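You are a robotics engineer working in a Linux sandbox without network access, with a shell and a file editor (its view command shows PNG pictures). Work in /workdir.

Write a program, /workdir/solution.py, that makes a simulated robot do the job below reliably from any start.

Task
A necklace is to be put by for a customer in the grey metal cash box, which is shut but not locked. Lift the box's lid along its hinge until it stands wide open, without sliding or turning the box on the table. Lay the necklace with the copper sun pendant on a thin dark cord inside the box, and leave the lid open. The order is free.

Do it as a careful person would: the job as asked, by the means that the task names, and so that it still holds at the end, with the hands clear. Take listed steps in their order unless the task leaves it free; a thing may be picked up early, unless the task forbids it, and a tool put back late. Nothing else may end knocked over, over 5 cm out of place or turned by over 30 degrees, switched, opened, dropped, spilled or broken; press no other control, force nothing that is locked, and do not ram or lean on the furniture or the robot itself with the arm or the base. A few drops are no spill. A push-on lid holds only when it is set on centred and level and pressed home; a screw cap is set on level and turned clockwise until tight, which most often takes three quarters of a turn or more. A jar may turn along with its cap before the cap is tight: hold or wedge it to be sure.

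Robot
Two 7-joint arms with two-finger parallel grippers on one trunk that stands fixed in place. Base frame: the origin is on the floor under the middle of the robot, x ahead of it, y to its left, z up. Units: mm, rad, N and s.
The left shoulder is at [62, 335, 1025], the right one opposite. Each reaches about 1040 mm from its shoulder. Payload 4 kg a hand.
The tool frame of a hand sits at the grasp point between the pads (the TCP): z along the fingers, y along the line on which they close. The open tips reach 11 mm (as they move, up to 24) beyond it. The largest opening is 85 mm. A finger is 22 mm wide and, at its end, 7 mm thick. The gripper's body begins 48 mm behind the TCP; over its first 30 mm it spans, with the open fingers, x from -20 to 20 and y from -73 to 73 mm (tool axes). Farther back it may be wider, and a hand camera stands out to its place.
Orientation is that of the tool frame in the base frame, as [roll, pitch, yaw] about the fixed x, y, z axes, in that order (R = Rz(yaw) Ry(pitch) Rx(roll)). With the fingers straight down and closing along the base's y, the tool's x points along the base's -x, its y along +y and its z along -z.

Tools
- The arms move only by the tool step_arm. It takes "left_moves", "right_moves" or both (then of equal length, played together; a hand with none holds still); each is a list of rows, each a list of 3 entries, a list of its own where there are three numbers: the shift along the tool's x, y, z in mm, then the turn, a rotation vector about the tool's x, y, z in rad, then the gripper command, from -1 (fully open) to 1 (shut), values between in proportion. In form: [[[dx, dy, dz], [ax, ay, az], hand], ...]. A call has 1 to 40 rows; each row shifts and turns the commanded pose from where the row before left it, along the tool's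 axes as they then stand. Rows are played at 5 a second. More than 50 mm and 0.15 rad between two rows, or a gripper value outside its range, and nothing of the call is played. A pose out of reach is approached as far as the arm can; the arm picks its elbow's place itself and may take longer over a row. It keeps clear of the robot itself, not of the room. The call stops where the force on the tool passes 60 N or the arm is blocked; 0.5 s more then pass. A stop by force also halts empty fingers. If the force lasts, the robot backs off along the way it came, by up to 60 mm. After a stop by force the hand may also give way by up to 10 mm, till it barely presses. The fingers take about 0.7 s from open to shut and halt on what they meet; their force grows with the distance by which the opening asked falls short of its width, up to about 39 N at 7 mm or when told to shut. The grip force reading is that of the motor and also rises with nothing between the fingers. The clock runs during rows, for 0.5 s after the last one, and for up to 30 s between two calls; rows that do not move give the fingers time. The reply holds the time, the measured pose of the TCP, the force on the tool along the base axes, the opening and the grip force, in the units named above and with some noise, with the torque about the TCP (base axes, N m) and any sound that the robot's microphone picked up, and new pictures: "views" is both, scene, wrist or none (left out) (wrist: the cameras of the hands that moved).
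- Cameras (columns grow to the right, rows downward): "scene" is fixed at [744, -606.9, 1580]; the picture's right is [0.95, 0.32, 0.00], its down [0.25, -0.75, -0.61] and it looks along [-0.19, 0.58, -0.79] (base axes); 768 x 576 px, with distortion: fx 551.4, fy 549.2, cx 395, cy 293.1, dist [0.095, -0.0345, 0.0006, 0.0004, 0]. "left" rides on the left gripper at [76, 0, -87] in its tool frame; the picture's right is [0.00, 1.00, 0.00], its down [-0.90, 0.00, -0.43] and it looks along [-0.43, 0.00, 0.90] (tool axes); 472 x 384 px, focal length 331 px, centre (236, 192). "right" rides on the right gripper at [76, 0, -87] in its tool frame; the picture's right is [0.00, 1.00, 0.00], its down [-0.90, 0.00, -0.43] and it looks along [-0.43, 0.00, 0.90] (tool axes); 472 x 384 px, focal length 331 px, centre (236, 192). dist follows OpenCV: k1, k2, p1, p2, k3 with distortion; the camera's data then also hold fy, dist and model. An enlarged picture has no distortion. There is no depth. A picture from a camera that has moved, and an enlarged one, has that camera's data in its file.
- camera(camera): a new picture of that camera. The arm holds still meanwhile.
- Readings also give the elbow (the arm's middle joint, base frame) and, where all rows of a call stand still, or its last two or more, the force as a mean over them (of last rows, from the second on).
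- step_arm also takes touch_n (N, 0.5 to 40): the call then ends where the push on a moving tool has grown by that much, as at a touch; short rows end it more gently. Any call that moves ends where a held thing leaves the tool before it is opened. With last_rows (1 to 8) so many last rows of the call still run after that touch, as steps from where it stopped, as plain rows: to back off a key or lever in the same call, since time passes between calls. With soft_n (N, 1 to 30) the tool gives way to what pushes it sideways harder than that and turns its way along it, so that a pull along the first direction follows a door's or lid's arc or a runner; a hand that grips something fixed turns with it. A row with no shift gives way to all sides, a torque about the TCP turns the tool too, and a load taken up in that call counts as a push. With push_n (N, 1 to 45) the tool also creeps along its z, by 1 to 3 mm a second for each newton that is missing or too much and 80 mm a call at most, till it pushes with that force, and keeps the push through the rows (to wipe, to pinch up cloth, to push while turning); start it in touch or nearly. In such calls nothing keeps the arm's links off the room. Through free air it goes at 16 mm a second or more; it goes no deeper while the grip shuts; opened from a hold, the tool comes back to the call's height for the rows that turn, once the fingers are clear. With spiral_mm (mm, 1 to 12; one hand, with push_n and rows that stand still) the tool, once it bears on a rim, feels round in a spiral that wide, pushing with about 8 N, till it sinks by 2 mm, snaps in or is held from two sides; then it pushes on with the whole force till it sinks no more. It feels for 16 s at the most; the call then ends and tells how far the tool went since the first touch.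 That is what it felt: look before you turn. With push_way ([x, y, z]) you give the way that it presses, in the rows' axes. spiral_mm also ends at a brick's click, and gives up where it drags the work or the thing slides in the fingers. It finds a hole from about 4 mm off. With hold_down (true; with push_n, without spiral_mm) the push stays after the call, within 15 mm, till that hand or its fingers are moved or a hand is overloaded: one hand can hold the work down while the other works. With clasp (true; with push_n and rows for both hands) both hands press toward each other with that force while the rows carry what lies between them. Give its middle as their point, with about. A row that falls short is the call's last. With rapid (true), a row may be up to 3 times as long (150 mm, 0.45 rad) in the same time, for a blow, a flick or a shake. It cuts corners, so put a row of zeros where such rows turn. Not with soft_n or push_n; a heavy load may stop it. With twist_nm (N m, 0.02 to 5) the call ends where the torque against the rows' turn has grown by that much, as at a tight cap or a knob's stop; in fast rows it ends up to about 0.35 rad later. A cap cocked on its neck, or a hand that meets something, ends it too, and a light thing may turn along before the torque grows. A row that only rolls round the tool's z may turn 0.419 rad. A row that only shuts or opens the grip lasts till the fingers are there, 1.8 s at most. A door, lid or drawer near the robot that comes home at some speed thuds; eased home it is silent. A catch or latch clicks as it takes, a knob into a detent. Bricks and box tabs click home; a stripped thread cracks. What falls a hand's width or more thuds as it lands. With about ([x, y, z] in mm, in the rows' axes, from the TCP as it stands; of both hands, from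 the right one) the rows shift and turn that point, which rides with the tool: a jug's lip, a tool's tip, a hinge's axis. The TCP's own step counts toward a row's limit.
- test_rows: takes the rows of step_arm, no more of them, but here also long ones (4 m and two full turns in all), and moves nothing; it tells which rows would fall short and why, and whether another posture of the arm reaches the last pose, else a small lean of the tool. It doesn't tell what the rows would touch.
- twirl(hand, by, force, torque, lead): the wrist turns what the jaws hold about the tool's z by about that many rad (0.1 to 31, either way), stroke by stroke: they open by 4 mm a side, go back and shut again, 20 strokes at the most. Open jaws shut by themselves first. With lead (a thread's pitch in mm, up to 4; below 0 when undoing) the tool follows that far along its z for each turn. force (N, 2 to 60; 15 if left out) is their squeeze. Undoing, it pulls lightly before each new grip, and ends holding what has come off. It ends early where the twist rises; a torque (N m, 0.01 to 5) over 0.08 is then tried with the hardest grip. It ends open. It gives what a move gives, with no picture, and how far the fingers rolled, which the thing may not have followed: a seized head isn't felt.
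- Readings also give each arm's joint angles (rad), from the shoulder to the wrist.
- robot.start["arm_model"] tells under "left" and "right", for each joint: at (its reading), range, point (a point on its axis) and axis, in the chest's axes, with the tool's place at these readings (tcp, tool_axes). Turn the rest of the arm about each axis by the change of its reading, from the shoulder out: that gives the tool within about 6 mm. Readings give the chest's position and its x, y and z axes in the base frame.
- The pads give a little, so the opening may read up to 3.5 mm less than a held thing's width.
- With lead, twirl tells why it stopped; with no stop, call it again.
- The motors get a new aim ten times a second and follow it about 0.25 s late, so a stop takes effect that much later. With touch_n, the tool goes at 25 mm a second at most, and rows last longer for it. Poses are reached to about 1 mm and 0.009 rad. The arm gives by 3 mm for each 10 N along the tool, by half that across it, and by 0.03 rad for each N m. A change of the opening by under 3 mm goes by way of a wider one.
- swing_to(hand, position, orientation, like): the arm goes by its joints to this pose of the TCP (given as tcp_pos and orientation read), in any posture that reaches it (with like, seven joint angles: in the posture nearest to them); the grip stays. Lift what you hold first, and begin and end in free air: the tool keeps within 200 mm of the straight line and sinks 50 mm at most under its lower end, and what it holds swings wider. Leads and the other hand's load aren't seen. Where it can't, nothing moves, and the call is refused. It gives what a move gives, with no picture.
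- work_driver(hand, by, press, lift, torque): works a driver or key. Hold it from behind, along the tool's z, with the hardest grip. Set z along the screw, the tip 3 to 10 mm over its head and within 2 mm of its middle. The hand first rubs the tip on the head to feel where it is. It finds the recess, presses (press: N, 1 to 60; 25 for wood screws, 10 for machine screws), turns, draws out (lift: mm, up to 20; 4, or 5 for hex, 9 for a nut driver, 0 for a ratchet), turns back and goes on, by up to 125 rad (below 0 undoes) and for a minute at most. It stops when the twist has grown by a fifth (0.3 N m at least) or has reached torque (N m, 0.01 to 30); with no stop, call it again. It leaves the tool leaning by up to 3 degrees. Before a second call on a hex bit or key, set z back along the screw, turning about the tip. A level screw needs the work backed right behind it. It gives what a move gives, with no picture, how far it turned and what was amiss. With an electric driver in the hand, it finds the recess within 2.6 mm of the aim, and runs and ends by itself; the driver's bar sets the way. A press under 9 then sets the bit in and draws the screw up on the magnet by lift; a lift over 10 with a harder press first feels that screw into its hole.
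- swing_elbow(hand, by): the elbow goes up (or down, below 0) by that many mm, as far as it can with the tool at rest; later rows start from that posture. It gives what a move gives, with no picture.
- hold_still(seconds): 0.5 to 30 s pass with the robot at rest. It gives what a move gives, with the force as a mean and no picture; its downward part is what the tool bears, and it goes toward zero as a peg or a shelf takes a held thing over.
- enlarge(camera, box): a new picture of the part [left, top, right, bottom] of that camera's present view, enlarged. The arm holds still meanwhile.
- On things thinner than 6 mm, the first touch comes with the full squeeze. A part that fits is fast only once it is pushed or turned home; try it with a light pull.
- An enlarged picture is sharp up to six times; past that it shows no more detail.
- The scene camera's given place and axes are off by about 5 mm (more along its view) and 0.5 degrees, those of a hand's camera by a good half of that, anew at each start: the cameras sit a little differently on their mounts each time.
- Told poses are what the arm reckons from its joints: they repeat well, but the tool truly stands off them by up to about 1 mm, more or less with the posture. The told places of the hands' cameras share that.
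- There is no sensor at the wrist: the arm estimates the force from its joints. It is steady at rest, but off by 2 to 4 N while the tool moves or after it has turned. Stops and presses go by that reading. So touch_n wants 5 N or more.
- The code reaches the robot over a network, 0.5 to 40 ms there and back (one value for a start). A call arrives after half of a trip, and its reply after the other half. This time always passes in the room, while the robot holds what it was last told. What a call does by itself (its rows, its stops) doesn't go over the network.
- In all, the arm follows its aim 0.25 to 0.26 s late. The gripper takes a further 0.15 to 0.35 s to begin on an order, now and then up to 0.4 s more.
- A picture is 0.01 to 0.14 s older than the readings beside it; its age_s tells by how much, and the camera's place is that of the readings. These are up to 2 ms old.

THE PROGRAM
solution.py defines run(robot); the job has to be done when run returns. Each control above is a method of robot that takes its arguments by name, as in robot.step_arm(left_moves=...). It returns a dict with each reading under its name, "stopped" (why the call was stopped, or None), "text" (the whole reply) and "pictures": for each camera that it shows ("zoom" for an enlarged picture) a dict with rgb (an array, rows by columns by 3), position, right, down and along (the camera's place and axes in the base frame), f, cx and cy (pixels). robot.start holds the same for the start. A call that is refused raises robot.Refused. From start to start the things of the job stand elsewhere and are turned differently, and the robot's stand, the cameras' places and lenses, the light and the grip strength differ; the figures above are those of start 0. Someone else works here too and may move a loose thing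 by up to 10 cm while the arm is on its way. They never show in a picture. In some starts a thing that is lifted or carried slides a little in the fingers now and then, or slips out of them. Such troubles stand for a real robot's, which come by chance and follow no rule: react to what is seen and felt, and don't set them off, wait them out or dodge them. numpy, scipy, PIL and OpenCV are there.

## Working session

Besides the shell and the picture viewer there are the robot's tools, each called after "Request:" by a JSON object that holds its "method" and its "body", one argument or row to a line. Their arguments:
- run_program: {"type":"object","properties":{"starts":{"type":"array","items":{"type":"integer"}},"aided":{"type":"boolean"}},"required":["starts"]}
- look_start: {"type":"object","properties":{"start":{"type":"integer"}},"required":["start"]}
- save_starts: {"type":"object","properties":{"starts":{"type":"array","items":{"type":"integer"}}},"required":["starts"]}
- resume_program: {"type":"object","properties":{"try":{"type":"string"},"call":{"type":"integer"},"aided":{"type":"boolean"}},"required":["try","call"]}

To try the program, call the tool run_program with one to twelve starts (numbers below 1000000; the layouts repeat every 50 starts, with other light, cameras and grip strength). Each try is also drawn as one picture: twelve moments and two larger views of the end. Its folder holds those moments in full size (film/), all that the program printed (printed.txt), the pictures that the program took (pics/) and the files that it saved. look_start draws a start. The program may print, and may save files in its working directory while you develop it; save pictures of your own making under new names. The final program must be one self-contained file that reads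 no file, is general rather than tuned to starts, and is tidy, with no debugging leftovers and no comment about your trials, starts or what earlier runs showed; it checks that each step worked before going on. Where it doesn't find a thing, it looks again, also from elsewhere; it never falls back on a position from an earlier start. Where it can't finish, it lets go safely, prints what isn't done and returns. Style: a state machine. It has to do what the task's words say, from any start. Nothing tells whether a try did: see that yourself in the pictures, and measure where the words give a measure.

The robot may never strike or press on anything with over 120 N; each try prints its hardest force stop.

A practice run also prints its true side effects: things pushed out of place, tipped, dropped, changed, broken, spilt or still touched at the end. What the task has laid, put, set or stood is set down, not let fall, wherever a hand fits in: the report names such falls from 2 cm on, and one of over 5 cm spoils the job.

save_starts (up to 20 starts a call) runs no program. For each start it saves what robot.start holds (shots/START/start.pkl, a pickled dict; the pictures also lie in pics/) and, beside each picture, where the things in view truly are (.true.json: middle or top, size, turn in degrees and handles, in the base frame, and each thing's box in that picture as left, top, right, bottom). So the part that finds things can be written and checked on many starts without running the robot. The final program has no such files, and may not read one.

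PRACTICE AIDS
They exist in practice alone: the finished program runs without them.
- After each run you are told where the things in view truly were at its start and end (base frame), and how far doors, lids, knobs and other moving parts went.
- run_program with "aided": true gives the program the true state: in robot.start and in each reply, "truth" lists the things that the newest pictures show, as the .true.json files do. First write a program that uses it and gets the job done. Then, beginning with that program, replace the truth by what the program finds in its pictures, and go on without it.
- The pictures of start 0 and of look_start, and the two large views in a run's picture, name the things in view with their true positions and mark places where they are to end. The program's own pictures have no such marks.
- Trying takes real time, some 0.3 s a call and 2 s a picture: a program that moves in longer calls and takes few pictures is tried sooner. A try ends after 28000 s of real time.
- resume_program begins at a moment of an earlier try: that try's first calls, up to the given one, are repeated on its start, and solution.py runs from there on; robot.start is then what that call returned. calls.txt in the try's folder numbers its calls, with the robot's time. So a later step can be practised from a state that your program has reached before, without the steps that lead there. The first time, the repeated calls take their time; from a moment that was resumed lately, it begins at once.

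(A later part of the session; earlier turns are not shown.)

```bash
cd /workdir; cat src/a_base.py src/b_view.py src/d_box.py src/e_seebox.py
```

```text
"""Open the cash box and lay the copper sun necklace in it.

The right hand finds the box by its edges and raises the lid along the hinge's arc, by the handle or by the lip.
The left hand finds the necklace by its pendant and cord, pinches the cord up and passes it to the right hand,
which lowers it into the box and looks whether all of it lies there. The class Job holds the states.

Units are mm, rad and N, in the robot's base frame unless said otherwise.
"""
import itertools
from collections import Counter
from dataclasses import dataclass
from functools import cached_property

import cv2
import numpy as np
from scipy.optimize import least_squares
from scipy.spatial.transform import Rotation

AHEAD, LEFT, UP = np.eye(3)
DEG = np.pi / 180


# ---------------------------------------------------------------- geometry

def unit(v):
    v = np.asarray(v, float)
    return v / np.maximum(np.linalg.norm(v, axis=-1, keepdims=True), 1e-9)


def rotation(vector):
    return cv2.Rodrigues(np.array(vector, float))[0]


def rotation_vector(matrix):
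    return Rotation.from_matrix(matrix).as_rotvec()


def heading(angle):
    return np.array([np.cos(angle), np.sin(angle), 0.0])


def tool_frame(z, x):
    """Tool axes with the fingers along z and the camera on the side of x."""
    z = unit(z)
    x = unit(x - z * np.dot(x, z))
    return np.column_stack([x, np.cross(z, x), z])


def finger_reach(opening):
    """How far the fingertips stand beyond the TCP; they swing on 57 mm links."""
    return np.sqrt(57.15 ** 2 - (opening / 2 - 6) ** 2) - 33.0


# ---------------------------------------------------------------- pictures

def sample(image, pixels):
    """The image's values at the pixels; zero outside of it."""
    flat = np.asarray(pixels, np.float32).reshape(-1, 2)
    rows = np.pad(flat, ((0, 512 - len(flat) % 512), (0, 0))).reshape(-1, 512, 2)
    values = cv2.remap(image, rows, None, cv2.INTER_LINEAR).reshape((-1,) + image.shape[2:])
    return values[:len(flat)].reshape(np.shape(pixels)[:-1] + image.shape[2:])


class View:
    """A picture with its camera, corrected by the error of the camera's mount."""

    def __init__(self, picture, mount=None, hands=()):
        self.picture = picture
        self.rgb = np.asarray(picture['rgb'], np.float32)
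        self.size = np.array(self.rgb.shape[1::-1])
        self.focal = np.array([picture['f'], picture.get('fy', picture['f'])])
        self.centre = np.array([picture['cx'], picture['cy']]) - 0.5
        self.hands = hands
        self.log = np.log(self.rgb + 12)
        self.remount(np.zeros(6) if mount is None else mount)

    def remount(self, mount):
        axes = np.array([self.picture[k] for k in ('right', 'down', 'along')], float)
        self.position = np.asarray(self.picture['position'], float) + mount[:3] @ axes
        self.axes = rotation(mount[3:]).T @ axes

    def depth(self, points):
        return (points - self.position) @ self.axes[2]

    def project(self, points):
        local = (np.asarray(points, float) - self.position) @ self.axes.T
        flat = local[..., :2] / np.maximum(local[..., 2:], 1.0)
        if 'dist' in self.picture:
            k1, k2, p1, p2, k3 = self.picture['dist']
            x, y = flat[..., 0], flat[..., 1]
            r = np.minimum(x * x + y * y, 1.5)
            gain = 1 + r * (k1 + r * (k2 + r * k3))
            flat = np.stack([x * gain + 2 * p1 * x * y + p2 * (r + 2 * x * x),
                             y * gain + p1 * (r + 2 * y * y) + 2 * p2 * x * y], -1)
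        return self.centre + self.focal * flat

    def at_height(self, points, height):
        """The points moved along their lines of sight to that height."""
        rays = points - self.position
        return self.position + rays * (height - self.position[2]) / rays[..., 2:]

    @cached_property
    def free(self):
        """1 where no gripper hides the room."""
        mask = np.ones(self.rgb.shape[:2], np.uint8)
        for part in itertools.chain(*self.hands):
            seen = part[self.depth(part) > 15]
            if len(seen) > 2:
                cv2.fillConvexPoly(mask, cv2.convexHull(self.project(seen).round().astype(np.int32)), 0)
        return cv2.erode(mask, np.ones((5, 5), np.uint8), borderValue=0).astype(np.float32)

    @cached_property
    def white(self):
        """The logarithmic colour of the table, which is the brightest thing in view."""
        colours = self.log[self.free > 0]
        return np.median(colours[colours.sum(1) >= np.percentile(colours.sum(1), 80)], 0)

    @cached_property
    def tint(self):
        return self.log - self.white

    @cached_property
    def yellow(self):
        red, green, blue = np.moveaxis(self.log, 2, 0)
        return green - blue - 0.5 * np.abs(red - green - 0.1)

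    def outline(self, lines, spacing):
        """Points on the visible outline of lines (from, to, radius, outward), and the outward way there."""
        points, outward = [], []
        for start, end, radius, side in lines:
            count = max(2, int(np.linalg.norm(end - start) / spacing + 0.01))
            along = start + np.outer((np.arange(count) + 0.5) / count, end - start)
            normal = unit(np.cross(end - start, start - self.position))
            normal = normal if normal @ side >= 0 else -normal
            points.append(along + radius * normal)
            outward.append(np.tile(np.concatenate([normal, unit(end - start)]), (count, 1)))
        return np.vstack(points), np.vstack(outward)

    def edge_pixels(self, points, ways):
        """Pixels of outline points, and the outline's outward normal in the picture."""
        pixels = self.project(points)
        normals = unit(self.project(points + ways[:, 3:]) - pixels)[:, ::-1] * [1, -1]
        sign = np.sum((self.project(points + ways[:, :3]) - pixels) * normals, 1)
        return pixels, normals * np.where(sign < 0, -1, 1)[:, None]

    def find_edges(self, pixels, normals, reach, brighter_outside=False):
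        """The strongest step within reach along each normal: its pixel and its strength."""
        steps = np.arange(-reach - 1, reach + 1.01, 0.5)
        tangents = normals[:, ::-1] * [1, -1]
        grid = (pixels[:, None, None] + steps[None, :, None, None] * normals[:, None, None]
                + np.array([-1.5, 0, 1.5])[None, None, :, None] * tangents[:, None, None])
        profile = sample(self.rgb, grid).mean((2, 3))
        rise = profile[:, 4:] - profile[:, :-4]
        rise = np.maximum(rise, 0) if brighter_outside else np.abs(rise)
        best = np.clip(rise.argmax(1), 1, rise.shape[1] - 2)
        low, top, high = (rise[np.arange(len(rise)), best + k] for k in (-1, 0, 1))
        fine = np.clip((high - low) / np.maximum(2 * (2 * top - low - high), 1e-3), -1, 1)
        strength = np.where(top >= np.maximum(low, high), top / (profile.mean(1) + 15), 0)
        return pixels + (steps[best + 2] + 0.5 * fine)[:, None] * normals, strength


def finger_lines(position, axes, opening):
    """The edges of the two pads that a hand's own camera sees against the room."""
    tip, lines = finger_reach(opening), []
    for side in (-1, 1):
        inner, outer = side * opening / 2, side * (opening / 2 + 7)
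        lines += [((6.5, inner, tip), (-6.5, inner, tip), 0, (0, -side, 1)),
                  ((-10, inner, tip - 5), (-10, inner, tip - 28), 0, (-1, -side, 0)),
                  ((7.8, inner + side, tip - 3), (7.8, outer - side, tip - 3), 3, (1, 0, 1))]
    return [(position + axes @ a, position + axes @ b, radius, axes @ out) for a, b, radius, out in lines]


def gripper_parts(position, axes, opening):
    """Corner points of convex pieces that enclose a gripper."""
    tip, half, parts = finger_reach(opening), opening / 2, []
    for side in (-1, 1):
        pad = [(half - 0.5, tip + 0.5), (half + 8, tip + 0.5), (half + 8, tip - 40), (half - 0.5, tip - 40)]
        back = [(half, tip - 8), (half + 8, tip - 8), (half + 15, tip - 16), (half + 20, tip - 40), (half, tip - 40)]
        links = [(half, tip - 36), (half + 22, tip - 34), (half / 2 + 54, -45), (half / 2 + 54, -60), (half / 2, -60)]
        for shape, width in ((pad, 11.5), (back, 9), (links, 20)):
            parts.append([(x, side * y, z) for x in (-width, width) for y, z in shape])
    return [position + np.array(part) @ axes.T for part in parts]


def fit_mount(shots):
    """The error of a hand camera's mount, from where the pads show in (view, pad edges) pairs."""
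    first, lines = shots[0]
    shade = cv2.GaussianBlur(np.mean([view.log.mean(2) for view, _ in shots], 0), (0, 0), 1.5)
    slope = np.dstack(np.gradient(shade)[::-1])
    first.remount(np.zeros(6))
    points, ways = first.outline(lines, 1.0)
    normals = first.edge_pixels(points, ways)[1]
    shifts = np.array(list(itertools.product(np.arange(-8, 8.1, 0.8), repeat=3)))
    rise = (sample(slope, first.project(points - (shifts @ first.axes)[:, None])) * normals).sum(2)
    mount = np.append(shifts[np.tanh(rise / 0.1).sum(1).argmax()], np.zeros(3))
    for reach in (3, 2):
        found = []
        for view, lines in shots:
            view.remount(mount)
            pixels, normals = view.edge_pixels(*view.outline(lines, 1.0))
            edges, strength = view.find_edges(pixels, normals, reach, brighter_outside=True)
            found.append((edges, normals, np.clip(strength / 0.4, 0, 1)))

        def misfit(guess):
            terms = [guess / [2.5, 2.5, 3.5, 0.002, 0.002, 0.004]]
            for (view, lines), (edges, normals, weight) in zip(shots, found):
                view.remount(guess)
                off = ((view.project(view.outline(lines, 1.0)[0]) - edges) * normals).sum(1)
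                terms.append(weight * np.arcsinh(off / 0.3) * 0.6 / np.sqrt(len(shots)))
            return np.concatenate(terms)

        mount = least_squares(misfit, mount, x_scale=[1, 1, 1, 0.01, 0.01, 0.01]).x
    return mount


# ---------------------------------------------------------------- the cash box

TABLE = 750.0              # the height of its top
WORK_MIDDLE, WORK_RADIUS = (750, -200), 480        # a circle round all the table that the right hand can work on
EDGE_RADIUS = 2.0          # of the box's rounded edges


class Box:
    """The cash box. Its own axes start at the hinge's middle and run to the front, along the hinge and up."""

    DEPTH, HALF, WALL, LID, FLOOR = 151.0, 125.0, 55.0, 25.5, 3.0
    BAR = np.array([76.0, 0.0, 44.0])
    LIP = [(155, along, 5) for along in range(-24, 25, 2)]
    WIDE_OPEN = 100 * DEG

    def __init__(self, x, y, table, facing):
        self.values = np.array([x, y, table, facing])
        self.middle, self.table, self.facing = self.values[:3], table, facing
        self.axes = rotation(UP * facing)
        self.hinge = self.middle + self.axes @ [-76, 0, self.WALL]

    def lid_axes(self, angle):
        return self.axes @ rotation(-LEFT * angle)

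    def place(self, points, angle=0.0):
        """Points of the box, or of its lid at that angle, in the base frame."""
        return self.hinge + np.asarray(points, float) @ self.lid_axes(angle).T

    def local(self, points, angle=0.0):
        return (points - self.hinge) @ self.lid_axes(angle)

    def turned_round(self):
        return Box(*self.values + [0, 0, 0, np.pi])

    def levelled(self):
        """The box set on the table; the height of a fitted one takes up errors of the camera."""
        return Box(*self.middle[:2], TABLE, self.facing)

    def beyond_walls(self, points):
        """How far outside of the box the points lie, seen from above; below zero inside."""
        return (np.abs((points - self.middle) @ self.axes)[..., :2] - [self.DEPTH / 2, self.HALF]).max(-1)

    def offset(self, other):
        """How far a corner lies from where the other has it."""
        corners = list(itertools.product((0, self.DEPTH), (-self.HALF, self.HALF), (0,)))
        return np.linalg.norm((self.place(corners) - other.place(corners))[:, :2], axis=1).max()

    def carried(self, poses, other):
        """Poses that were planned at the other box, moved along to this one."""
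        return [(self.place(other.local(position)), self.axes @ other.axes.T @ tool) for position, tool in poses]

    def clearance(self, points, angle):
        """The distance of each point from the walls and from the lid at that angle."""
        def outside(local, low, high):
            beyond = np.maximum(np.array(low) - local, local - high)
            return np.linalg.norm(np.maximum(beyond, 0), axis=1) + np.minimum(beyond.max(1), 0)

        local = self.local(points)
        walls = np.hypot(outside(local[:, :2], (1, -self.HALF), (self.DEPTH, self.HALF)), np.maximum(local[:, 2], 0))
        lid = outside(self.local(points, angle), (1, -self.HALF, 0), (self.DEPTH, self.HALF, self.LID))
        return np.minimum(walls, lid)


def box_blocks(angle):
    """The box as blocks: (lid angle, lowest corner, highest corner)."""
    low, high = np.array([1, -Box.HALF, -Box.WALL]), np.array([Box.DEPTH, Box.HALF, Box.LID])
    if angle < 2 * DEG:
        return [(0.0, low, high)]
    return [(0.0, low, high * [1, 1, 0]), (angle, low * [1, 1, 0], high)]


def in_sight(view, box, angle, points):
    """Which points neither the box nor a gripper hides."""
    seen = (sample(view.free, view.project(points)) > 0.99) & (view.depth(points) > 30)
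    for tilt, low, high in box_blocks(angle):
        eye = box.local(view.position, tilt)
        rays = box.local(points, tilt) - eye + 1e-9
        near, far = (low + 1.5 - eye) / rays, (high - 1.5 - eye) / rays
        enter, leave = np.minimum(near, far).max(1), np.maximum(near, far).min(1)
        seen &= ~((enter < leave) & (enter < 1) & (leave > 0))
    return seen


def box_edges(view, box, angle):
    """Visible points of the box's edges in its own axes, their ways for edge_pixels, and their weights."""
    found = []
    for tilt, low, high in box_blocks(angle):
        eye = box.local(view.position, tilt)
        for along, signs in itertools.product(range(3), itertools.product((-1, 1), repeat=2)):
            out = np.insert(signs, along, 0)
            start = np.where(out > 0, high, low)
            facing = np.sum((eye - start) * out > 0)
            if facing:
                radius = EDGE_RADIUS if out[2] == 0 or start[2] > 1 else 0.0
                start = start - out * radius * (1 if facing == 1 else 0.3)
                run = np.eye(3)[along]
                ends = box.place([start + 5 * run, start + run * (high - low - 5)], tilt)
                line = (*ends, radius if facing == 1 else 0, box.lid_axes(tilt) @ out)
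                points, ways = view.outline([line], 5.0)
                found.append(np.column_stack([points, ways, np.full(len(points), 1.0 if facing == 1 else 0.4)]))
    found = np.vstack(found)
    found = found[in_sight(view, box, angle, found[:, :3])]
    return box.local(found[:, :3]), found[:, 3:9], found[:, 9]


def edge_support(view, box, angle):
    """How much of the box's edges shows as a step in the picture, and how much of them is in sight."""
    local, ways, weights = box_edges(view, box, angle)
    if not len(local):
        return np.zeros(2)
    strength = view.find_edges(*view.edge_pixels(box.place(local), ways), 2)[1]
    return np.array([weights @ np.clip(strength / 0.1 - 0.3, 0, 1), weights.sum()])


def edge_share(view, box, angle):
    found, sighted = edge_support(view, box, angle)
    return found / (sighted + 10)


def fit_box(views, box, angle):
    """The box moved onto the edges that the views show."""
    first = box.levelled().values
    for reach in (10, 5, 2.5):
        marks = []
        for view in views:
            local, ways, weights = box_edges(view, box, angle)
            if len(local):
                pixels, normals = view.edge_pixels(box.place(local), ways)
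                edges, strength = view.find_edges(pixels, normals, reach)
                marks.append((view, local, edges, normals, weights * np.clip(strength / 0.2 - 0.15, 0, 1)))

        def misfit(values):
            terms = [(values - first) / [30, 30, 0.5, 0.3]]
            for view, local, edges, normals, weights in marks:
                off = ((view.project(Box(*values).place(local)) - edges) * normals).sum(1)
                terms.append(weights * off / np.sqrt(1 + (3 * off / reach) ** 2) ** 0.8)
            return np.concatenate(terms)

        box = Box(*least_squares(misfit, box.values, x_scale=[1, 1, 1, 0.01], max_nfev=12).x)
    return box


def box_guesses(views, height, middle=WORK_MIDDLE, reach=WORK_RADIUS, count=6):
    """Likely poses of the box within reach of the point, by its outline in the views laid flat at that height."""
    cell, size = 2.5, round((reach + 140) / 1.25)
    offsets = (np.arange(size) - size / 2) * cell
    flat = middle + np.dstack(np.meshgrid(offsets, offsets))
    layers = []
    for view in views:
        pixels = view.project(np.dstack([flat, np.full((size, size), TABLE + height)]))
        shade = cv2.GaussianBlur(sample(view.log, pixels).mean(2), (0, 0), 1.0)
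        free = cv2.erode(sample(view.free, pixels), np.ones((5, 5), np.uint8))
        layers.append((*np.gradient(shade)[::-1], free))
    bare = sum(free * (0.5 - np.tanh(np.hypot(dx, dy) / 0.03)) for dx, dy, free in layers)
    deep, long, guesses = round(75 / cell), round(Box.HALF / cell), []
    for facing in np.arange(0, 180, 3):
        turn = cv2.getRotationMatrix2D((size / 2, size / 2), float(facing), 1)

        def summed(image, width, height):
            return cv2.blur(cv2.warpAffine(image.astype(np.float32), turn, (size, size)), (width, height))

        def steps(normal):
            return sum(free * (np.tanh(np.abs(dx * normal[0] + dy * normal[1]) / 0.04) - 0.35)
                       for dx, dy, free in layers)

        sides = summed(steps(heading(facing * DEG)), 3, 2 * long + 1)
        ends = summed(steps(heading((facing + 90) * DEG)), 2 * deep + 1, 3)
        score = (np.roll(sides, deep, 1) + np.roll(sides, -deep, 1)
                 + 0.7 * (np.roll(ends, long, 0) + np.roll(ends, -long, 0))
                 + 4 * summed(bare, 2 * deep - 7, 2 * long - 7))
        score[np.hypot(*np.meshgrid(offsets, offsets)) > reach] = -9
        for _ in range(3):
            row, column = np.unravel_index(score.argmax(), score.shape)
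            place = middle + rotation(UP * facing * DEG)[:2, :2] @ [offsets[column], offsets[row]]
            guesses.append((score[row, column], Box(*place, TABLE, facing * DEG)))
            cv2.circle(score, (int(column), int(row)), 6, -9.0, -1)
    chosen = []
    for _, box in sorted(guesses, key=lambda guess: -guess[0]):
        if len(chosen) < count and all(box.offset(other) > 14 for other in chosen):
            chosen.append(box)
    return chosen


def brass_evidence(view, box):
    """How well the brass key, lip and hinges of the shut box show where this pose has them."""
    parts = [([(r, a, -16) for r in (170, 174, 178) for a in (-4, 0, 4)], 24, 1.0), (Box.LIP, 62, 0.6)]
    parts += [([(-1, side * 66 + a, 0) for a in range(-12, 13, 3)], 40, 0.3) for side in (-1, 1)]
    total = 0.0
    for points, aside, weight in parts:
        rows = [box.place(points + LEFT * shift) for shift in (0, -aside, aside)]
        seen = np.all([in_sight(view, box, 0, row) for row in rows], 0)
        here, left, right = (sample(view.yellow, view.project(row)) for row in rows)
        total += weight * np.mean(seen * (np.clip((here - np.maximum(left, right)) / 0.15, 0, 1) - 0.3))
    return total


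def lip_contrast(view, box, angle):
    """How much yellower the lip of a lid at about that angle shows than what is above and below it."""
    yellow = np.array([sample(view.yellow, view.project(box.place(Box.LIP, angle + 0.6 * DEG * k))).mean()
                       for k in range(-9, 10)])
    return (yellow[6:-6] - np.maximum(yellow[:-12], yellow[12:])).max()


def lid_angle(view, box):
    """The angle at which the lid's edges show best. A lid that is less than half open falls shut."""
    angles = np.append(0, np.arange(46, 101, 1.5)) * DEG
    return angles[np.argmax([edge_support(view, box, angle) @ [1, -0.5] for angle in angles])]


def see_box(view, known):
    """The box that best explains the view, its lid's angle, and the share of its edges that were found."""
    def best(guesses):
        boxes = [(fit_box([view], guess, angle), angle) for guess, angle in guesses]
        box = max(boxes, key=lambda fit: edge_support(view, *fit) @ [1, -0.6])[0]
        angle = lid_angle(view, box) if known else 0.0
        return box, angle, edge_share(view, box, angle)

    guesses = [(known, angle) for angle in (Box.WIDE_OPEN, lid_angle(view, known))] if known else []
    box, angle, share = best(guesses) if known else (None, 0.0, 0.0)
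    if share < 0.7:
        guesses += [(guess, 0.0) for guess in box_guesses([view], Box.WALL + Box.LID - 1)]
        for guess in box_guesses([view], Box.WALL, known.middle[:2], 120, 16) if known else []:
            guesses.append((min(guess, guess.turned_round(), key=known.offset), Box.WIDE_OPEN))
        box, angle, share = best(guesses)
    if angle == 0:
        lead = brass_evidence(view, box) - brass_evidence(view, box.turned_round())
        box, share = box if lead > 0 else box.turned_round(), min(share, 0.5 + abs(lead) / 2)
    return box, angle, share
```

```bash
cd /workdir; python3 - <<'E'
from PIL import Image
import numpy as np
d='runs/099_start710033/pics/'
ims=[Image.open(d+n+'_right.png').convert('RGB') for n in ('003','013','018','025','030','046')]
W,H=ims[0].size
m=Image.new('RGB',(3*W,2*H))
for i,im in enumerate(ims): m.paste(im,((i%3)*W,(i//3)*H))
m.save('/tmp/m.png')
E
cat src/c_arm.py
```

```text
# ---------------------------------------------------------------- arms

HAND_LENGTH = 310.0        # from the wrist's centre to the TCP
OPEN, SHUT = 85.0, 0.0


class Failed(Exception):
    """A step did not work out."""


class Chain:
    """The kinematics of one arm, for many postures at once."""

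    def __init__(self, start, side):
        model = start['arm_model'][side]
        origin, chest = np.array(start['chest position']), np.array(start['chest axes'])
        self.rest, self.limits = np.array(model['at']), np.array(model['range']).T
        self.points, self.axes = model['point'] @ chest + origin, unit(model['axis'] @ chest)
        self.tcp, self.tool = model['tcp'] @ chest + origin, (model['tool_axes'] @ chest).T
        self.shoulder = self.points[1]

    def forward(self, postures):
        """TCP, tool axes, and a point and the axis of each joint."""
        turn, shift, points, axes = np.eye(3)[None], np.zeros((len(postures), 3)), [], []
        for point, axis, angles in zip(self.points, self.axes, (postures - self.rest).T):
            points.append(turn @ point + shift)
            turn = turn @ Rotation.from_rotvec(np.outer(angles, axis)).as_matrix()
            axes.append(turn @ axis)
            shift = points[-1] - turn @ point
        return turn @ self.tcp + shift, turn @ self.tool, np.stack(points, 1), np.stack(axes, 1)

    def solve(self, postures, positions, tools, rounds):
        """Postures for the poses, drawn away from the joints' limits, and the room that they leave."""
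        low, high = self.limits
        for _ in range(rounds):
            tcp, tool, points, axes = self.forward(postures)
            error = np.hstack([(positions - tcp) / 300, rotation_vector(tools @ tool.swapaxes(1, 2))])
            jacobian = np.dstack([np.cross(axes, tcp[:, None] - points) / 300, axes]).swapaxes(1, 2)
            inverse = np.linalg.solve(jacobian @ jacobian.swapaxes(1, 2) + 1e-3 * np.eye(6), jacobian)
            share = (2 * postures - low - high) / (high - low)
            wish = -0.3 * share * [0, 0, 1, 0, 0.2, 0, 0] - 0.15 * share ** 7
            rest = error - np.einsum('nij,nj->ni', jacobian, wish)
            step = wish + np.einsum('nij,ni->nj', inverse, rest)
            postures = np.clip(postures + step / np.maximum(1, 2 * np.abs(step).max(1, keepdims=True)), low, high)
        room = np.minimum(postures - low - [0, 0, 0, 0.15, 0, 0, 0], high - postures).min(1)
        return postures, room - 10 * np.maximum(np.linalg.norm(error, axis=1) - 0.015, 0)

    def rate(self, paths, posture=None):
        """For each path of poses: the least room (rad) to a joint's limit, and the posture to begin in."""
        seeds = [posture] if posture is not None else [
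            (self.rest[0], 0.7, 0, 1.4, 0, bend, roll) for bend in (1.0, -0.7) for roll in (-2, 0, 2)]
        postures, room, first = np.tile(seeds, (len(paths), 1)), np.inf, None
        for poses in zip(*paths):
            positions, tools = (np.repeat(part, len(seeds), 0) for part in zip(*poses))
            postures, here = self.solve(postures, positions, tools, 25 if first is None else 6)
            room = np.minimum(room, here)
            first = postures if first is None else first
        ease = (np.minimum(room, 0.3) - 0.02 * np.abs(first[:, [2, 4]]).sum(1)).reshape(len(paths), -1)
        best = ease.argmax(1) + len(seeds) * np.arange(len(paths))
        return room[best], first[best]

    def within_reach(self, position, tool, longest=690.0):
        """The pose, leant about the TCP as little as lets the wrist be neither too near nor too far."""
        line = position - self.shoulder
        span = np.linalg.norm(line)
        wrist = np.linalg.norm(line - HAND_LENGTH * tool[:, 2])
        now, wanted = (np.arccos(np.clip((span ** 2 + HAND_LENGTH ** 2 - d ** 2) / (2 * span * HAND_LENGTH), -1, 1))
                       for d in (wrist, np.clip(wrist, 390, longest)))
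        return position, rotation(unit(np.cross(line, tool[:, 2])) * (wanted - now)) @ tool


def distance(first, last):
    """How far two poses are apart; a hundredth of a radian counts as a millimetre."""
    return max(np.linalg.norm(last[0] - first[0]), 100 * np.linalg.norm(rotation_vector(first[1].T @ last[1])))


def between(first, last, step, turn):
    """Poses that lead from the first to the last in steps no longer than given."""
    shift, swing = last[0] - first[0], rotation_vector(first[1].T @ last[1])
    count = max(1, int(np.ceil(max(np.linalg.norm(shift) / step, np.linalg.norm(swing) / turn))))
    return [(first[0] + shift * k / count, first[1] @ rotation(swing * k / count)) for k in range(1, count + 1)]


class Arm:
    """One arm: its latest readings, its moves and its camera."""

    def __init__(self, robot, side):
        self.robot, self.side, self.chain = robot, side, Chain(robot.start, side)
        self.read(robot.start)
        self.aim, self.width = self.pose, OPEN
        self.trail = []        # poses and openings since the hand was last free of the work
        self.shots, self.mount = [], np.zeros(6)
        picture = self.look().picture
        self.eye = (picture['position'] - self.pose[0]) @ self.pose[1]
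        self.gaze = picture['along'] @ self.pose[1]

    def read(self, reply):
        self.stopped = reply['stopped']
        reading = {key[len(self.side) + 1:]: value for key, value in reply.items() if key.startswith(self.side)}
        self.pose = np.array(reading['tcp_pos']), Rotation.from_euler('xyz', reading['orientation']).as_matrix()
        self.posture, self.force = np.array(reading['joint angles']), np.array(reading['force'])
        self.opening = reading['opening']

    def rows(self, poses, step=40.0, turn=0.14):
        """Pairs of a row for step_arm and the pose that it leads to."""
        rows, (position, tool) = [], self.aim
        for goal in poses:
            for pose in between((position, tool), goal, step, turn):
                shift, swing = (pose[0] - position) @ tool, rotation_vector(tool.T @ pose[1])
                rows.append(([shift.tolist(), swing.tolist(), 1 - 2 * self.width / OPEN], pose))
                position, tool = pose
        return rows

    def can_follow(self, poses):
        """Whether the robot itself finds the poses in reach from where it stands."""
        rows = [row for row, _ in self.rows(poses, 400, 1.0)]
        try:
            return 'every row is in reach' in self.robot.test_rows(**{self.side + '_moves': rows})['text']
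        except self.robot.Refused:
            return False

    def attempt(self, poses, step=40.0, turn=0.14, pressing=False, **options):
        """Go through the poses; tells whether the last was reached without a stop.

        A hand that ends up pressing on something stands a little off its aim, and keeps that aim.
        """
        rows = self.rows(poses, step, turn)
        for first in range(0, len(rows), 40):
            moves, aims = zip(*rows[first:first + 40])
            self.read(self.robot.step_arm(**{self.side + '_moves': list(moves)}, **options))
            passed = [self.aim, *aims]
            offs = [distance(self.pose, aim) for aim in passed]
            self.trail += [(aim, self.width) for aim in passed[:np.argmin(offs) + 1]]
            self.aim = self.pose if self.stopped or offs[-1] > (12 if pressing else 1.8) else aims[-1]
            if self.stopped or offs[-1] > 12:
                return False
        return True

    def move(self, poses, step=40.0, turn=0.14, **options):
        if not self.attempt(poses, step, turn, **options):
            raise Failed(f'the {self.side} arm stopped: {self.stopped or "out of reach"}')

    def shifted(self, shift):
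        return self.aim[0] + shift, self.aim[1]

    def grip(self, width, rows=3, pressing=False):
        self.width = width
        self.attempt([self.aim] * rows, pressing=pressing)

    def retrace(self):
        """Undo an unfinished step: go back along the trail, with the opening that the fingers had there."""
        for width, steps in itertools.groupby(self.trail[::-1], key=lambda step: step[1]):
            self.grip(width)
            self.attempt([pose for pose, _ in steps], step=15)
        self.trail = []

    def raised(self, pose, height):
        """The pose lifted to the height, within reach."""
        return self.chain.within_reach(pose[0] + UP * max(0, height - pose[0][2]), pose[1])

    def swing(self, pose, posture):
        """Go through free air to the pose, ending in the posture."""
        way = between(self.aim, pose, 80, 0.3)
        reached = self.posture[None]
        for position, tool in way:
            reached = self.chain.solve(reached, position[None], tool[None], 6)[0]
        if np.abs(reached - posture).max() < 0.6 and self.can_follow([pose]) and self.attempt([pose]):
            if np.abs(self.posture - posture).max() < 1.0:
                return
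        try:
            self.read(self.robot.swing_to(hand=self.side, position=pose[0].tolist(), like=posture.tolist(),
                                          orientation=Rotation.from_matrix(pose[1]).as_euler('xyz').tolist()))
        except self.robot.Refused as refusal:
            if not self.can_follow([pose]):
                raise Failed(f'the {self.side} arm cannot get there: {refusal}') from refusal
        self.aim = self.pose
        if self.stopped:
            raise Failed(f'the {self.side} arm stopped: {self.stopped}')
        self.move([pose])

    def travel(self, pose, height, posture=None):
        """With an empty hand, rise to the height, go over the pose and come down to it."""
        over = self.raised(pose, height)
        if posture is None:
            room, postures = self.chain.rate([[over, pose]])
            if room[0] < 0:
                raise Failed(f'the {self.side} arm cannot reach {pose[0].round()}')
        else:
            postures = self.chain.solve(posture[None], over[0][None], over[1][None], 12)[0]
        far = np.linalg.norm(pose[0] - self.aim[0]) > 150 or np.abs(postures[0] - self.posture).max() > 1.0
        height = height if far else min(height, pose[0][2])
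        try:
            if self.aim[0][2] < height - 20:
                self.move([self.raised(self.aim, height)])
            if far:
                self.swing(over, postures[0])
            self.move([pose])
        finally:
            self.trail = []

    def viewing_pose(self, target, offset):
        """The pose with the camera at that offset from the target, looking at it from beyond the hand."""
        outward = unit((target - self.chain.shoulder) * [1, 1, 0])
        tool = tool_frame(-offset, outward + 5 * UP) @ tool_frame(self.gaze, AHEAD).T
        return self.chain.within_reach(target + offset - tool @ self.eye, tool)

    def look(self, others=()):
        """A new view from the hand's camera; the first ones with open fingers also fix its mount."""
        picture = self.robot.camera(camera=self.side)['pictures'][self.side]
        if self.opening > 80 and len(self.shots) < 4:
            self.shots.append((View(picture), finger_lines(*self.pose, self.opening)))
            self.mount = fit_mount(self.shots)
        return View(picture, self.mount, [gripper_parts(*arm.pose, arm.opening) for arm in (self, *others)])

    def enlarged(self, view, point, reach):
        """The part of the present view within reach of the point, enlarged."""
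        half = view.size * np.clip(reach * view.focal[1] / max(view.depth(point), 1) / view.size[1], 0.09, 0.45)
        middle = np.clip(view.project(point), half, view.size - half)
        box = np.concatenate([middle - half, middle + half]).round().astype(int).tolist()
        close = View(self.robot.enlarge(camera=self.side, box=box)['pictures']['zoom'], self.mount, view.hands)
        close.white = view.white
        return close
```

View /tmp/m.png

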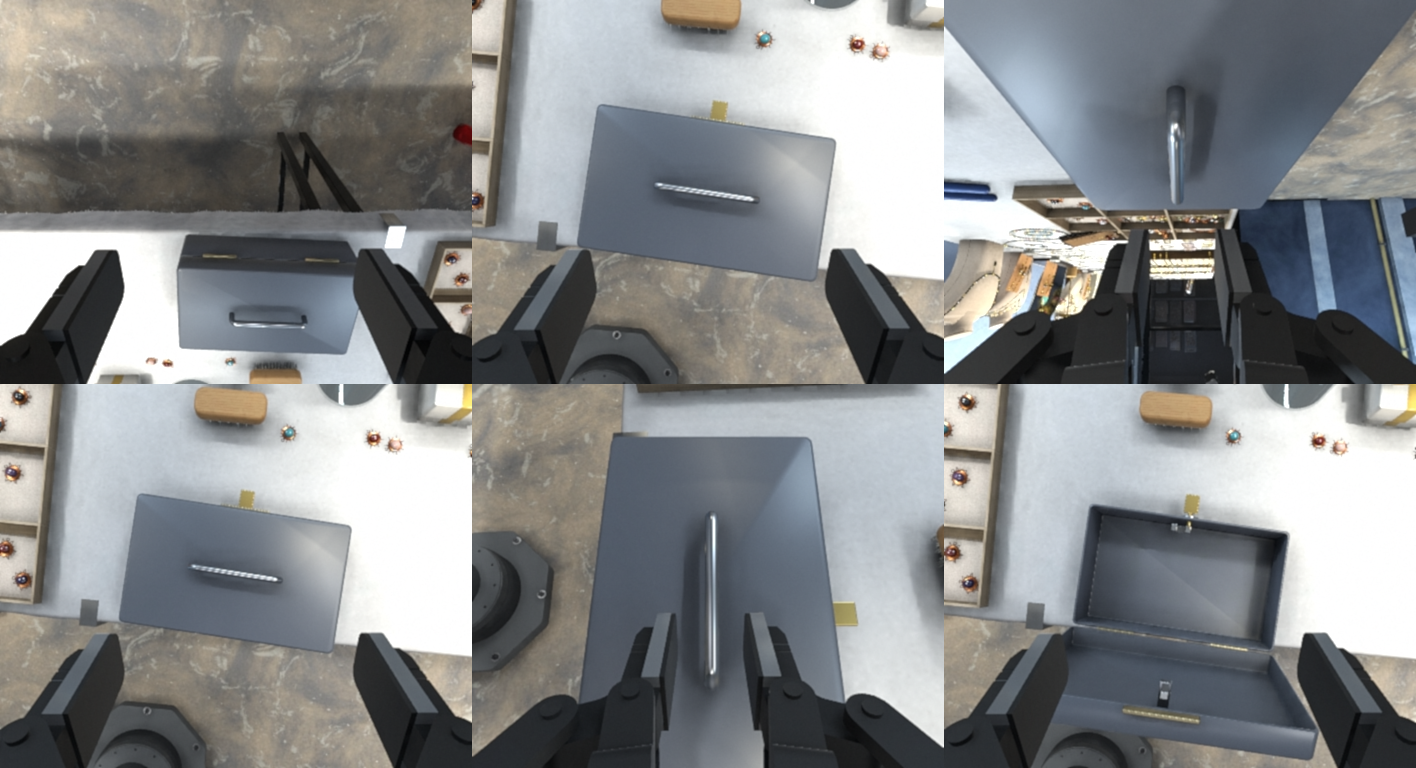

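```bash
cd /workdir; ls dev; cat runs/099_start710033/pics/018_right.json; sed -n 1,60p dev/dbg.py; cat src/g_plan.py
```

```text
build.sh
crop.py
dbg.py
g.py
geo.py
kin.py
last.sh
lib0.py
lint.py
mont.py
rt.py
t_box.py
t_cal.py
t_clear.py
t_fall.py
t_fall2.py
t_fit.py
t_fit2.py
t_h.py
t_hand.py
t_in.py
t_in2.py
t_lay.py
t_lip.py
t_lock.py
t_mv.py
t_near.py
t_neck.py
t_pad.py
t_plan.py
t_room.py
t_see.py
t_zoom.py
tab.py
trial.py
vis.py
x1.py
x10.py
x11.py
x12.py
x13.py
x14.py
x15.py
x16.py
x17.py
x18.py
x2.py
x3.py
x4.py
x5.py
x6.py
x7.py
x8.py
x9.py
{"position": [709.3, -432.2, 918.6], "right": [-0.9984, 0.055, 0.0014], "down": [0.0196, 0.3317, 0.9432], "along": [0.0515, 0.9418, -0.3322], "f": 330.7, "cx": 236.0, "cy": 192.0, "age_s": 0.037}

# ---- dev only
np.set_printoptions(suppress=True,precision=1,linewidth=170)
MODEL={'left': {'at': [0.3276, 0.37874, -0.35849, 1.18351, 0.12985, 1.60047, 2.48099], 'range': [[-3.05433, 3.05433], [-2.19911, 2.19911], [-3.05433, 3.05433], [0.03491, 2.53073], [-3.05433, 3.05433], [-2.04204, 2.04204], [-3.05433, 3.05433]], 'point': [[60.0, 330.0, -128.4], [61.7, 335.1, 0.0], [137.4, 316.1, 195.5], [207.2, 286.1, 391.8], [368.1, 153.6, 398.9], [451.7, 88.7, 402.1], [451.7, 88.4, 234.6]], 'axis': [[0.0, 0.0, -1.0], [0.3217, 0.9468, 0.0], [0.3502, -0.119, 0.9291], [0.6099, 0.7818, -0.1297], [0.7905, -0.6117, 0.0303], [0.6119, 0.7909, -0.0003], [0.0003, -0.0005, -1.0]], 'tcp': [451.7, 88.4, 92.6], 'tool_axes': [[-1.0, -0.0021, -0.0003], [-0.0021, 1.0, -0.0006], [0.0003, -0.0005, -1.0]]}, 'right': {'at': [0.49794, 0.40771, 0.93427, 1.52175, -0.33074, 1.37864, -2.68135], 'range': [[-3.05433, 3.05433], [-2.19911, 2.19911], [-3.05433, 3.05433], [0.03491, 2.53073], [-3.05433, 3.05433], [-2.04204, 2.04204], [-3.05433, 3.05433]], 'point': [[60.0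, -330.0, -128.4], [62.6, -334.7, 0.0], [138.9, -300.5, 193.1], [214.5, -255.0, 384.2], [400.2, -340.3, 342.5], [493.4, -386.4, 322.3], [493.6, -386.3, 154.9]], 'axis': [[0.0, 0.0, 1.0], [-0.4777, 0.8785, 0.0], [-0.3484, -0.1894, -0.918], [0.3646, 0.8749, -0.3189], [-0.8796, 0.436, 0.1905], [0.4441, 0.896, -0.0002], [-0.0003, 0.0003, 1.0]], 'tcp': [493.6, -386.3, 12.8], 'tool_axes': [[-1.0, -0.0001, -0.0003], [-0.0001, 1.0, -0.0003], [0.0003, -0.0003, -1.0]]}}
def prep(robot):
    robot.start.setdefault('arm_model',MODEL)
def truth(rep):
    return {x['name']:x for x in rep.get('truth') or []}
def say(tag,*arms):
    print(tag,*[f'| {a.side[0]} p{a.pose[0]} e{a.pose[0]-a.aim[0]} w{a.opening} gf{a.squeeze} q{a.posture} {(a.stopped or "")[24:60]}' for a in arms])
def side(job,point,factor=3):
    v=job.scene() if not hasattr(job,'_sv') else job._sv; job._sv=v
    half=v.size/factor/2; m=np.clip(v.project(point),half,v.size-half)
    job.robot.enlarge(camera='scene',box=np.concatenate([m-half,m+half]).round().astype(int).tolist())
def profile(job,name):
    L,R=job.left,job.right
    c=R.pose[0]+R.pose[1]@CRADLE; a=unit(R.pose[1][:,0]*[1,1,0]); v=job.look(L)
    S,H=np.meshgrid(np.arange(-160,160,.8),np.arange(40,-160,-.8))
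    im=np.ascontiguousarray(sample(v.rgb,v.project(c+S[...,None]*a+H[...,None]*UP)).astype(np.uint8))
    for s in range(-160,160,20):
        for h in range(-160,40,20): cv2.circle(im,(int((s+160)/.8),int((40-h)/.8)),2 if s%100==0 and h%100==0 else 0,(0,255,255),-1)
    cv2.imwrite(f'o{name}.png',im[...,::-1])
def note(*a):
    print('  ',*[x if isinstance(x,str) else np.round(np.asarray(x,float),2 if np.abs(x).max()<10 else 1).tolist() for x in a if np.size(x)])


# ---------------------------------------------------------------- planning

PAD_CORNER = np.array([-11.0, 0.0, 24.0])
PINCH_AT = 70.0                             # along the cord from the sun
CARRY_HEIGHT = 345.0                        # of the cradle; both ends of the necklace then clear the lid
LAYING_HEIGHT = 47.0                        # of the cradle; the fingertips then just clear the box's floor
ARM_SAG = 2.0                               # how far the arm gives when it takes up the lid's weight
AJAR = 7.5 * DEG                            # from here on a finger fits in under the lid


@dataclass
class Way:
    """One way to do a step: the poses, a rank (lower is better) and the posture to begin in."""
    name: str
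    poses: list
    rank: float
    opening: float = OPEN
    posture: np.ndarray = None


def hand_balls(pose, opening):
    """Centres and radii of balls that cover a hand from behind its pads up to the wrist."""
    tip, half = finger_reach(opening), opening / 2
    balls = [(0, 0, -80, 38), (0, 0, -120, 42), (0, 0, -170, 46), (0, 0, -230, 46), (0, 0, -300, 54),
             (48, 0, -110, 22), (-50, 0, -120, 22)]
    for side in (-1, 1):
        balls += [(0, side * (half + 7), tip - 27, 10), (0, side * (half + 11), tip - 45, 15),
                  (0, side * (half / 2 + 36), -42, 16), (0, side * 52, -62, 16), (76, side * 15, -102, 22)]
    balls = np.array(balls)
    return pose[0] + balls[:, :3] @ pose[1].T, balls[:, 3]


def room_at_box(box, pose, opening, angle):
    """The hand's least distance from the box and from the things that lie round it."""
    centres, radii = hand_balls(pose, opening)
    beside = np.abs(box.local(centres)[:, :2] - [76, 0]) > [75, 125]
    height = np.where(beside.any(1), centres[:, 2] - box.table - 35, np.inf)
    return (np.minimum(box.clearance(centres, angle), height) - radii).min()


def room_over_lid(box, arm, pose, opening):
    """The least distance of the hand and the forearm from the open box."""
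    centres, radii = hand_balls(pose, opening)
    forearm = np.linspace(pose[0] - HAND_LENGTH * pose[1][:, 2], arm.chain.shoulder + 150 * UP, 16)[:8]
    return (box.clearance(np.vstack([centres, forearm]), Box.WIDE_OPEN) - np.append(radii, [50] * 8)).min()


def reachable(arm, ways, posture=None):
    """The ways that the arm can go, best first."""
    ways = list(ways)
    if not ways:
        return []
    keys = [[way.poses[round(k)] for k in np.linspace(0, len(way.poses) - 1, 10)] for way in ways]
    rooms, postures = arm.chain.rate(keys, posture)
    for way, room, first in zip(ways, rooms, postures):
        way.rank, way.posture = way.rank + 10 * max(0, 0.35 - room), first
    return sorted((way for way, room in zip(ways, rooms) if room > 0.04), key=lambda way: way.rank)


def handle_ways(box, lid):
    """Ways to lift the lid by its handle. The hand lags behind the lid's turn till one pad bears the handle."""
    angles = np.linspace(lid, 96 * DEG, 25)
    lifts = np.interp(angles / DEG, (0, 4, 16, 40), (0, ARM_SAG, ARM_SAG, -1))
    for forward, aside, eye in itertools.product((0, 15, 30), range(-60, 61, 15), (-1, 1)):
        leant = rotation(AHEAD * aside * DEG) @ tool_frame(-UP, eye * LEFT)
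        depth = 24 - 11 * (1 - abs(np.sin(aside * DEG))) / np.cos(aside * DEG)
        tools = [rotation(LEFT * min(forward * DEG + angle, 42 * DEG)) @ leant for angle in angles]
        poses = [(box.place(Box.BAR - depth * tool[:, 2], angle) + lift * UP, box.lid_axes(angle) @ tool)
                 for tool, angle, lift in zip(tools, angles, lifts)]
        if min(room_at_box(box, pose, 16, angle) for pose, angle in zip(poses[::6], angles[::6])) > 2:
            before = poses[0][0] - 50 * poses[0][1][:, 2] + 15 * UP, poses[0][1]
            after = poses[-1][0] - 45 * poses[-1][1][:, 2], poses[-1][1]
            yield Way('handle', [before] + poses + [after], abs(aside) / 60 + abs(forward - 15) / 50, 26)


def lip_ways(box, lid):
    """Ways to raise the brass lip on one finger's pad, then go in under the lid and push it over.

    The finger keeps to one side of the key and of the lock's hook inside the lid.
    """
    opening = 60.0
    angles = np.concatenate([[0, 1.5, 3, 5, AJAR / DEG], np.linspace(10, 96, 24)])
    angles = angles[angles > lid / DEG - 14]
    lead = np.interp(angles, (0, 6, 12, 20, 35, 45), (0, 0, 6, 10, 14, 24))
    for start, aside, eye in itertools.product((30, 40), range(-45, 46, 15), (-1, 1)):
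        pitches = np.interp(angles, (0, 15, 45, 96), (start, start, 45, 48)) * DEG
        beside_lock = (21 - abs(aside) / 8) * (-np.sign(aside) or eye)

        def pose(tip, pitch):
            inward = np.array([-np.cos(pitch), 0, -np.sin(pitch)])
            normal = np.array([-np.sin(pitch), 0, np.cos(pitch)])
            tool = rotation(normal * -aside * DEG) @ tool_frame(inward, eye * LEFT)
            corner = 11 * abs(np.sin(aside * DEG)) * inward
            return box.place(tip + normal * opening / 2 - corner - finger_reach(opening) * tool[:, 2]), box.axes @ tool

        poses = []
        for angle, pitch, more in zip(angles * DEG, pitches, lead):
            slope = pitch - angle
            edge = np.array([157, beside_lock, 2.5] if slope > 22.6 * DEG else [151, beside_lock, 0])
            under = more + (6.3 / np.cos(pitches[0]) if slope > 22.6 * DEG else 0)
            fingertip = edge - under * np.array([np.cos(slope), 0, np.sin(slope)])
            poses.append(pose(rotation(-LEFT * angle) @ fingertip, pitch))
        if min(room_at_box(box, pose, opening, angle) for pose, angle in zip(poses[::4], angles[::4] * DEG)) > -4:
            before = [pose(np.array([r, beside_lock, n]), pitches[0]) for r, n in ((195, 35), (168, -6), (150.7, -6))]
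            first, after = ((at - 50 * tool[:, 2] + 20 * box.axes[:, 0], tool) for at, tool in (poses[0], poses[-1]))
            poses = ([first] if lid else before) + poses + [after]
            yield Way('lip', poses, 1.2 + abs(aside) / 60 + (start - 30) / 40, opening)


def pinch_pose(point, along, lean):
    """The fingers lie low along the cord, so that the corners of their pads bite it at the point."""
    tool = tool_frame(np.sin(lean * DEG) * along - np.cos(lean * DEG) * UP, UP)
    return point - tool @ PAD_CORNER, tool


def taking_ways(taker, box, pinch, point, along):
    """Ways to shut the fingers round the cord just beyond the other hand's pinch at the point.

    A squeezed cord rolls out between the pads, so the pads meet beyond it and it rests behind them.
    """
    opening = 36.0
    other, sizes = hand_balls(pinch, 14)
    other, sizes = np.vstack([other, pinch[0] + 12 * pinch[1][:, 2]]), np.append(sizes, 12)
    across = np.cross(UP, along)
    across *= np.sign(across @ (point - taker.chain.shoulder))
    sloping = along - UP * (point[2] - TABLE) / 155
    for gap, pitch, skew in itertools.product((41, 47), range(20, 61, 5), range(-10, 31, 5)):
        level = np.cos(pitch * DEG) * across - np.sin(pitch * DEG) * UP
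        tool = tool_frame(np.cos(skew * DEG) * level + np.sin(skew * DEG) * along, sloping)
        slant = abs(sloping @ tool[:, 2]) / (sloping @ tool[:, 0])
        pose = point + gap * sloping - tool @ CRADLE + (4 + 11 * slant) * tool[:, 2], tool
        centres, radii = hand_balls(pose, opening)
        apart = (np.linalg.norm(centres[:, None] - other, axis=2) - radii[:, None] - sizes).min()
        if apart > 5 and (centres[:, 2] - radii - np.where(radii > 10, 26, 18)).min() > TABLE:
            poses = [(pose[0] - back * tool[:, 2] + above * UP, tool) for back, above in ((140, 90), (60, 0), (0, 0))]
            room = min(room_over_lid(box, taker, pose, opening) for pose in poses)
            if room > 20:
                rank = (gap - 41) / 20 + abs(pitch - 35) / 50 + 2 * slant ** 2 + max(0, 60 - room) / 20
                yield Way('take', poses, rank, opening)


def picking_ways(giver, taker, box, necklace, crowded):
    """The best pair of ways for one hand to pinch the cord up and for the other to take it over.

    The pinching hand keeps away from the crowded side of the cord (1 for its left, -1 for its right).
    """
    point, along = necklace.at(PINCH_AT)
    point = np.append(point[:2], TABLE) - 1.5 * crowded * np.cross(UP, along)
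    veered = rotation(UP * crowded * 12 * DEG) @ along
    pairs = []
    for rank, lean, height, back in ((0, 60, 88, 15), (0.6, 60, 96, 45), (1.4, 60, 104, 80),
                                     (2, 54, 88, 0), (3, 60, 110, 150)):
        if all(pinch.rank + take.rank > rank for pinch, take in pairs):
            raised = point + height * UP - back * along
            poses = [giver.chain.within_reach(*pinch_pose(point + 90 * UP - 70 * veered, veered, 45))]
            poses += [pinch_pose(point + above * UP, veered, lean) for above in (35, 7, -6)]
            poses += [pinch_pose(spot, along, lean)
                      for spot in (point + 15 * UP, point + 50 * UP - back / 5 * along, raised)]
            pairs += zip(reachable(giver, [Way('pinch', poses, rank, 13)]),
                         reachable(taker, taking_ways(taker, box, poses[-1], raised, along)))
    if not pairs:
        raise Failed('the cord is out of reach')
    return min(pairs, key=lambda pair: pair[0].rank + pair[1].rank)


def hanging_axes(tool):
    """The axes that a cradled necklace keeps to: up, aside and toward its tail. It does not roll with the tool."""
    return tool_frame(tool[:, 0], UP)


def carrying_poses(arm, box):
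    """Poses that bring the cradled necklace high over the box, its tail pointing away from the robot."""
    outward = unit((box.middle - arm.chain.shoulder) * [1, 1, 0])
    tool = tool_frame(0.3 * outward - UP, outward)
    goal = box.middle + CARRY_HEIGHT * UP - tool @ CRADLE
    straight = between(arm.aim, (goal, tool), 100, 0.5)
    return [arm.raised(pose, min(goal[2], pose[0][2] + 60 * k)) for k, pose in enumerate(straight, 1)]


def shedding_poses(pose, twist):
    """A twist to and fro about the fingers, which sheds a cord that has stayed on the end of an opened pad."""
    return [(pose[0] + 5 * UP, pose[1] @ rotation(UP * turn * DEG)) for turn in (0, twist, -twist, 0)]


def laying_ways(arm, box, lid, sun):
    """Ways to lower the necklace along a diagonal of the box, which it just fits.

    The pendant goes in first, well clear of the wall, and is then brought up to it to make room for the tail.
    The sun's place is given from the cradle, in the hanging axes.
    """
    for end, skew, lean, forward in itertools.product((-1, 1), (-21, -15, 15, 21), range(-8, 33, 8), (0, 8, 16)):
        along = box.axes @ [np.sin(skew * DEG), end * np.cos(skew * DEG), 0]
        corner = box.place([76 + forward - 115 * np.sin(skew * DEG), -end * 106, -Box.WALL])
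        wanted = tool_frame(np.tan(lean * DEG) * along - UP, along)
        for _ in range(2):
            wanted = rotation(np.cross(along, unit(hanging_axes(wanted) @ sun * [1, 1, 0]))) @ wanted
            wanted = arm.chain.within_reach(corner + 100 * along + 80 * UP, wanted, 705)[1]
        drop, down = -(hanging_axes(wanted) @ sun)[2], []
        for height, back in ((CARRY_HEIGHT, 20), (drop + 130, 20), (drop + 85, 20),
                             (drop + 38, 20), (drop + 28, 0), (0, 5)):
            height = max(height, LAYING_HEIGHT)
            tool = arm.chain.within_reach(corner + 115 * along + (height - 15) * UP, wanted, 710)[1]
            cradle = corner + back * along - hanging_axes(tool) @ sun * [1, 1, 0] + height * UP
            down.append((cradle - tool @ CRADLE, tool))
        room = min(room_at_box(box, pose, 20, lid) for pose in down[1:] + shedding_poses(down[-1], 26)[1:3])
        if room > 1:
            turn = np.linalg.norm(rotation_vector(arm.aim[1].T @ down[0][1]))
            droop = np.arcsin(drop / np.linalg.norm(sun))
            aside = forward + 115 * np.sin(abs(skew) * DEG)
            rank = turn + 4 * abs(droop - 33 * DEG) - abs(skew) / 20 + max(0, aside - 42) / 10 + max(0, 9 - room) / 8
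            round_about = [arm.chain.within_reach(*pose, 710) for pose in between(arm.aim, down[0], 100, 0.4)]
            yield Way('lay', round_about + down[1:], rank, 20)


def putting_aside_ways(arm, box, view):
    """Ways to lower the cradled necklace onto a bare strip of the table that the hand's view shows."""
    below = np.append(arm.aim[0][:2], TABLE)
    plan, strips = Plan(view, below, 400), []
    runs, sides = np.mgrid[-125:170:6, -36:37:6][..., None]
    for x, y, bearing in itertools.product(range(-150, 151, 30), range(-280, 281, 20), range(-90, 46, 15)):
        spot, along = below + [x, y, 0], heading(bearing * DEG)
        bare = plan.at(plan.bare, spot + runs * along + sides * np.cross(UP, along)).mean()
        strips.append((abs(spot[1]) / 200 - 40 * bare, spot, along))
    for rank, spot, along in sorted(strips, key=lambda strip: strip[0])[:100]:
        tool = arm.chain.within_reach(spot + 30 * UP, tool_frame(-UP, along))[1]
        poses = [arm.chain.within_reach(spot + height * UP - tool @ CRADLE, tool) for height in (CARRY_HEIGHT, 150, 43)]
        if min(room_over_lid(box, arm, pose, 20) for pose in poses) > 15:
            yield Way('aside', poses, rank, 20)


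def seating_ways(arm, box, necklace):
    """Ways to grip the cord of a necklace that rests on the rim, and to draw it in along a diagonal."""
    for length, lean, eye in itertools.product(range(85, 151, 15), (0, 12, 24), (-1, 1)):
        point, along = necklace.at(length)
        diagonal = box.axes @ (np.sign(along @ box.axes) * heading(65 * DEG))
        goal = box.middle + (length - 112) * diagonal

        def pose(spot, direction, height):
            tool = tool_frame(-UP - np.tan(lean * DEG) * box.axes[:, 0], eye * direction)
            tool = arm.chain.within_reach(np.append(spot[:2], TABLE + height + 24), tool, 710)[1]
            tip = spot + (box.table + Box.FLOOR + 1.5 + 11 * abs(tool[2, 0]) - spot[2]) / tool[2, 2] * tool[:, 2]
            return tip - finger_reach(SHUT) * tool[:, 2] + height * UP, tool

        poses = [pose(point, along, height) for height in (200, 70, 0, 15)]
        poses += [pose(goal, diagonal, height) for height in (15, 0, 70, 200)]
        room = min(room_at_box(box, pose, 24, Box.WIDE_OPEN) for pose in poses)
        if room > 2:
            yield Way('seat', poses, abs(length - 100) / 30 + lean / 12 + max(0, 9 - room) / 4, 24)
```

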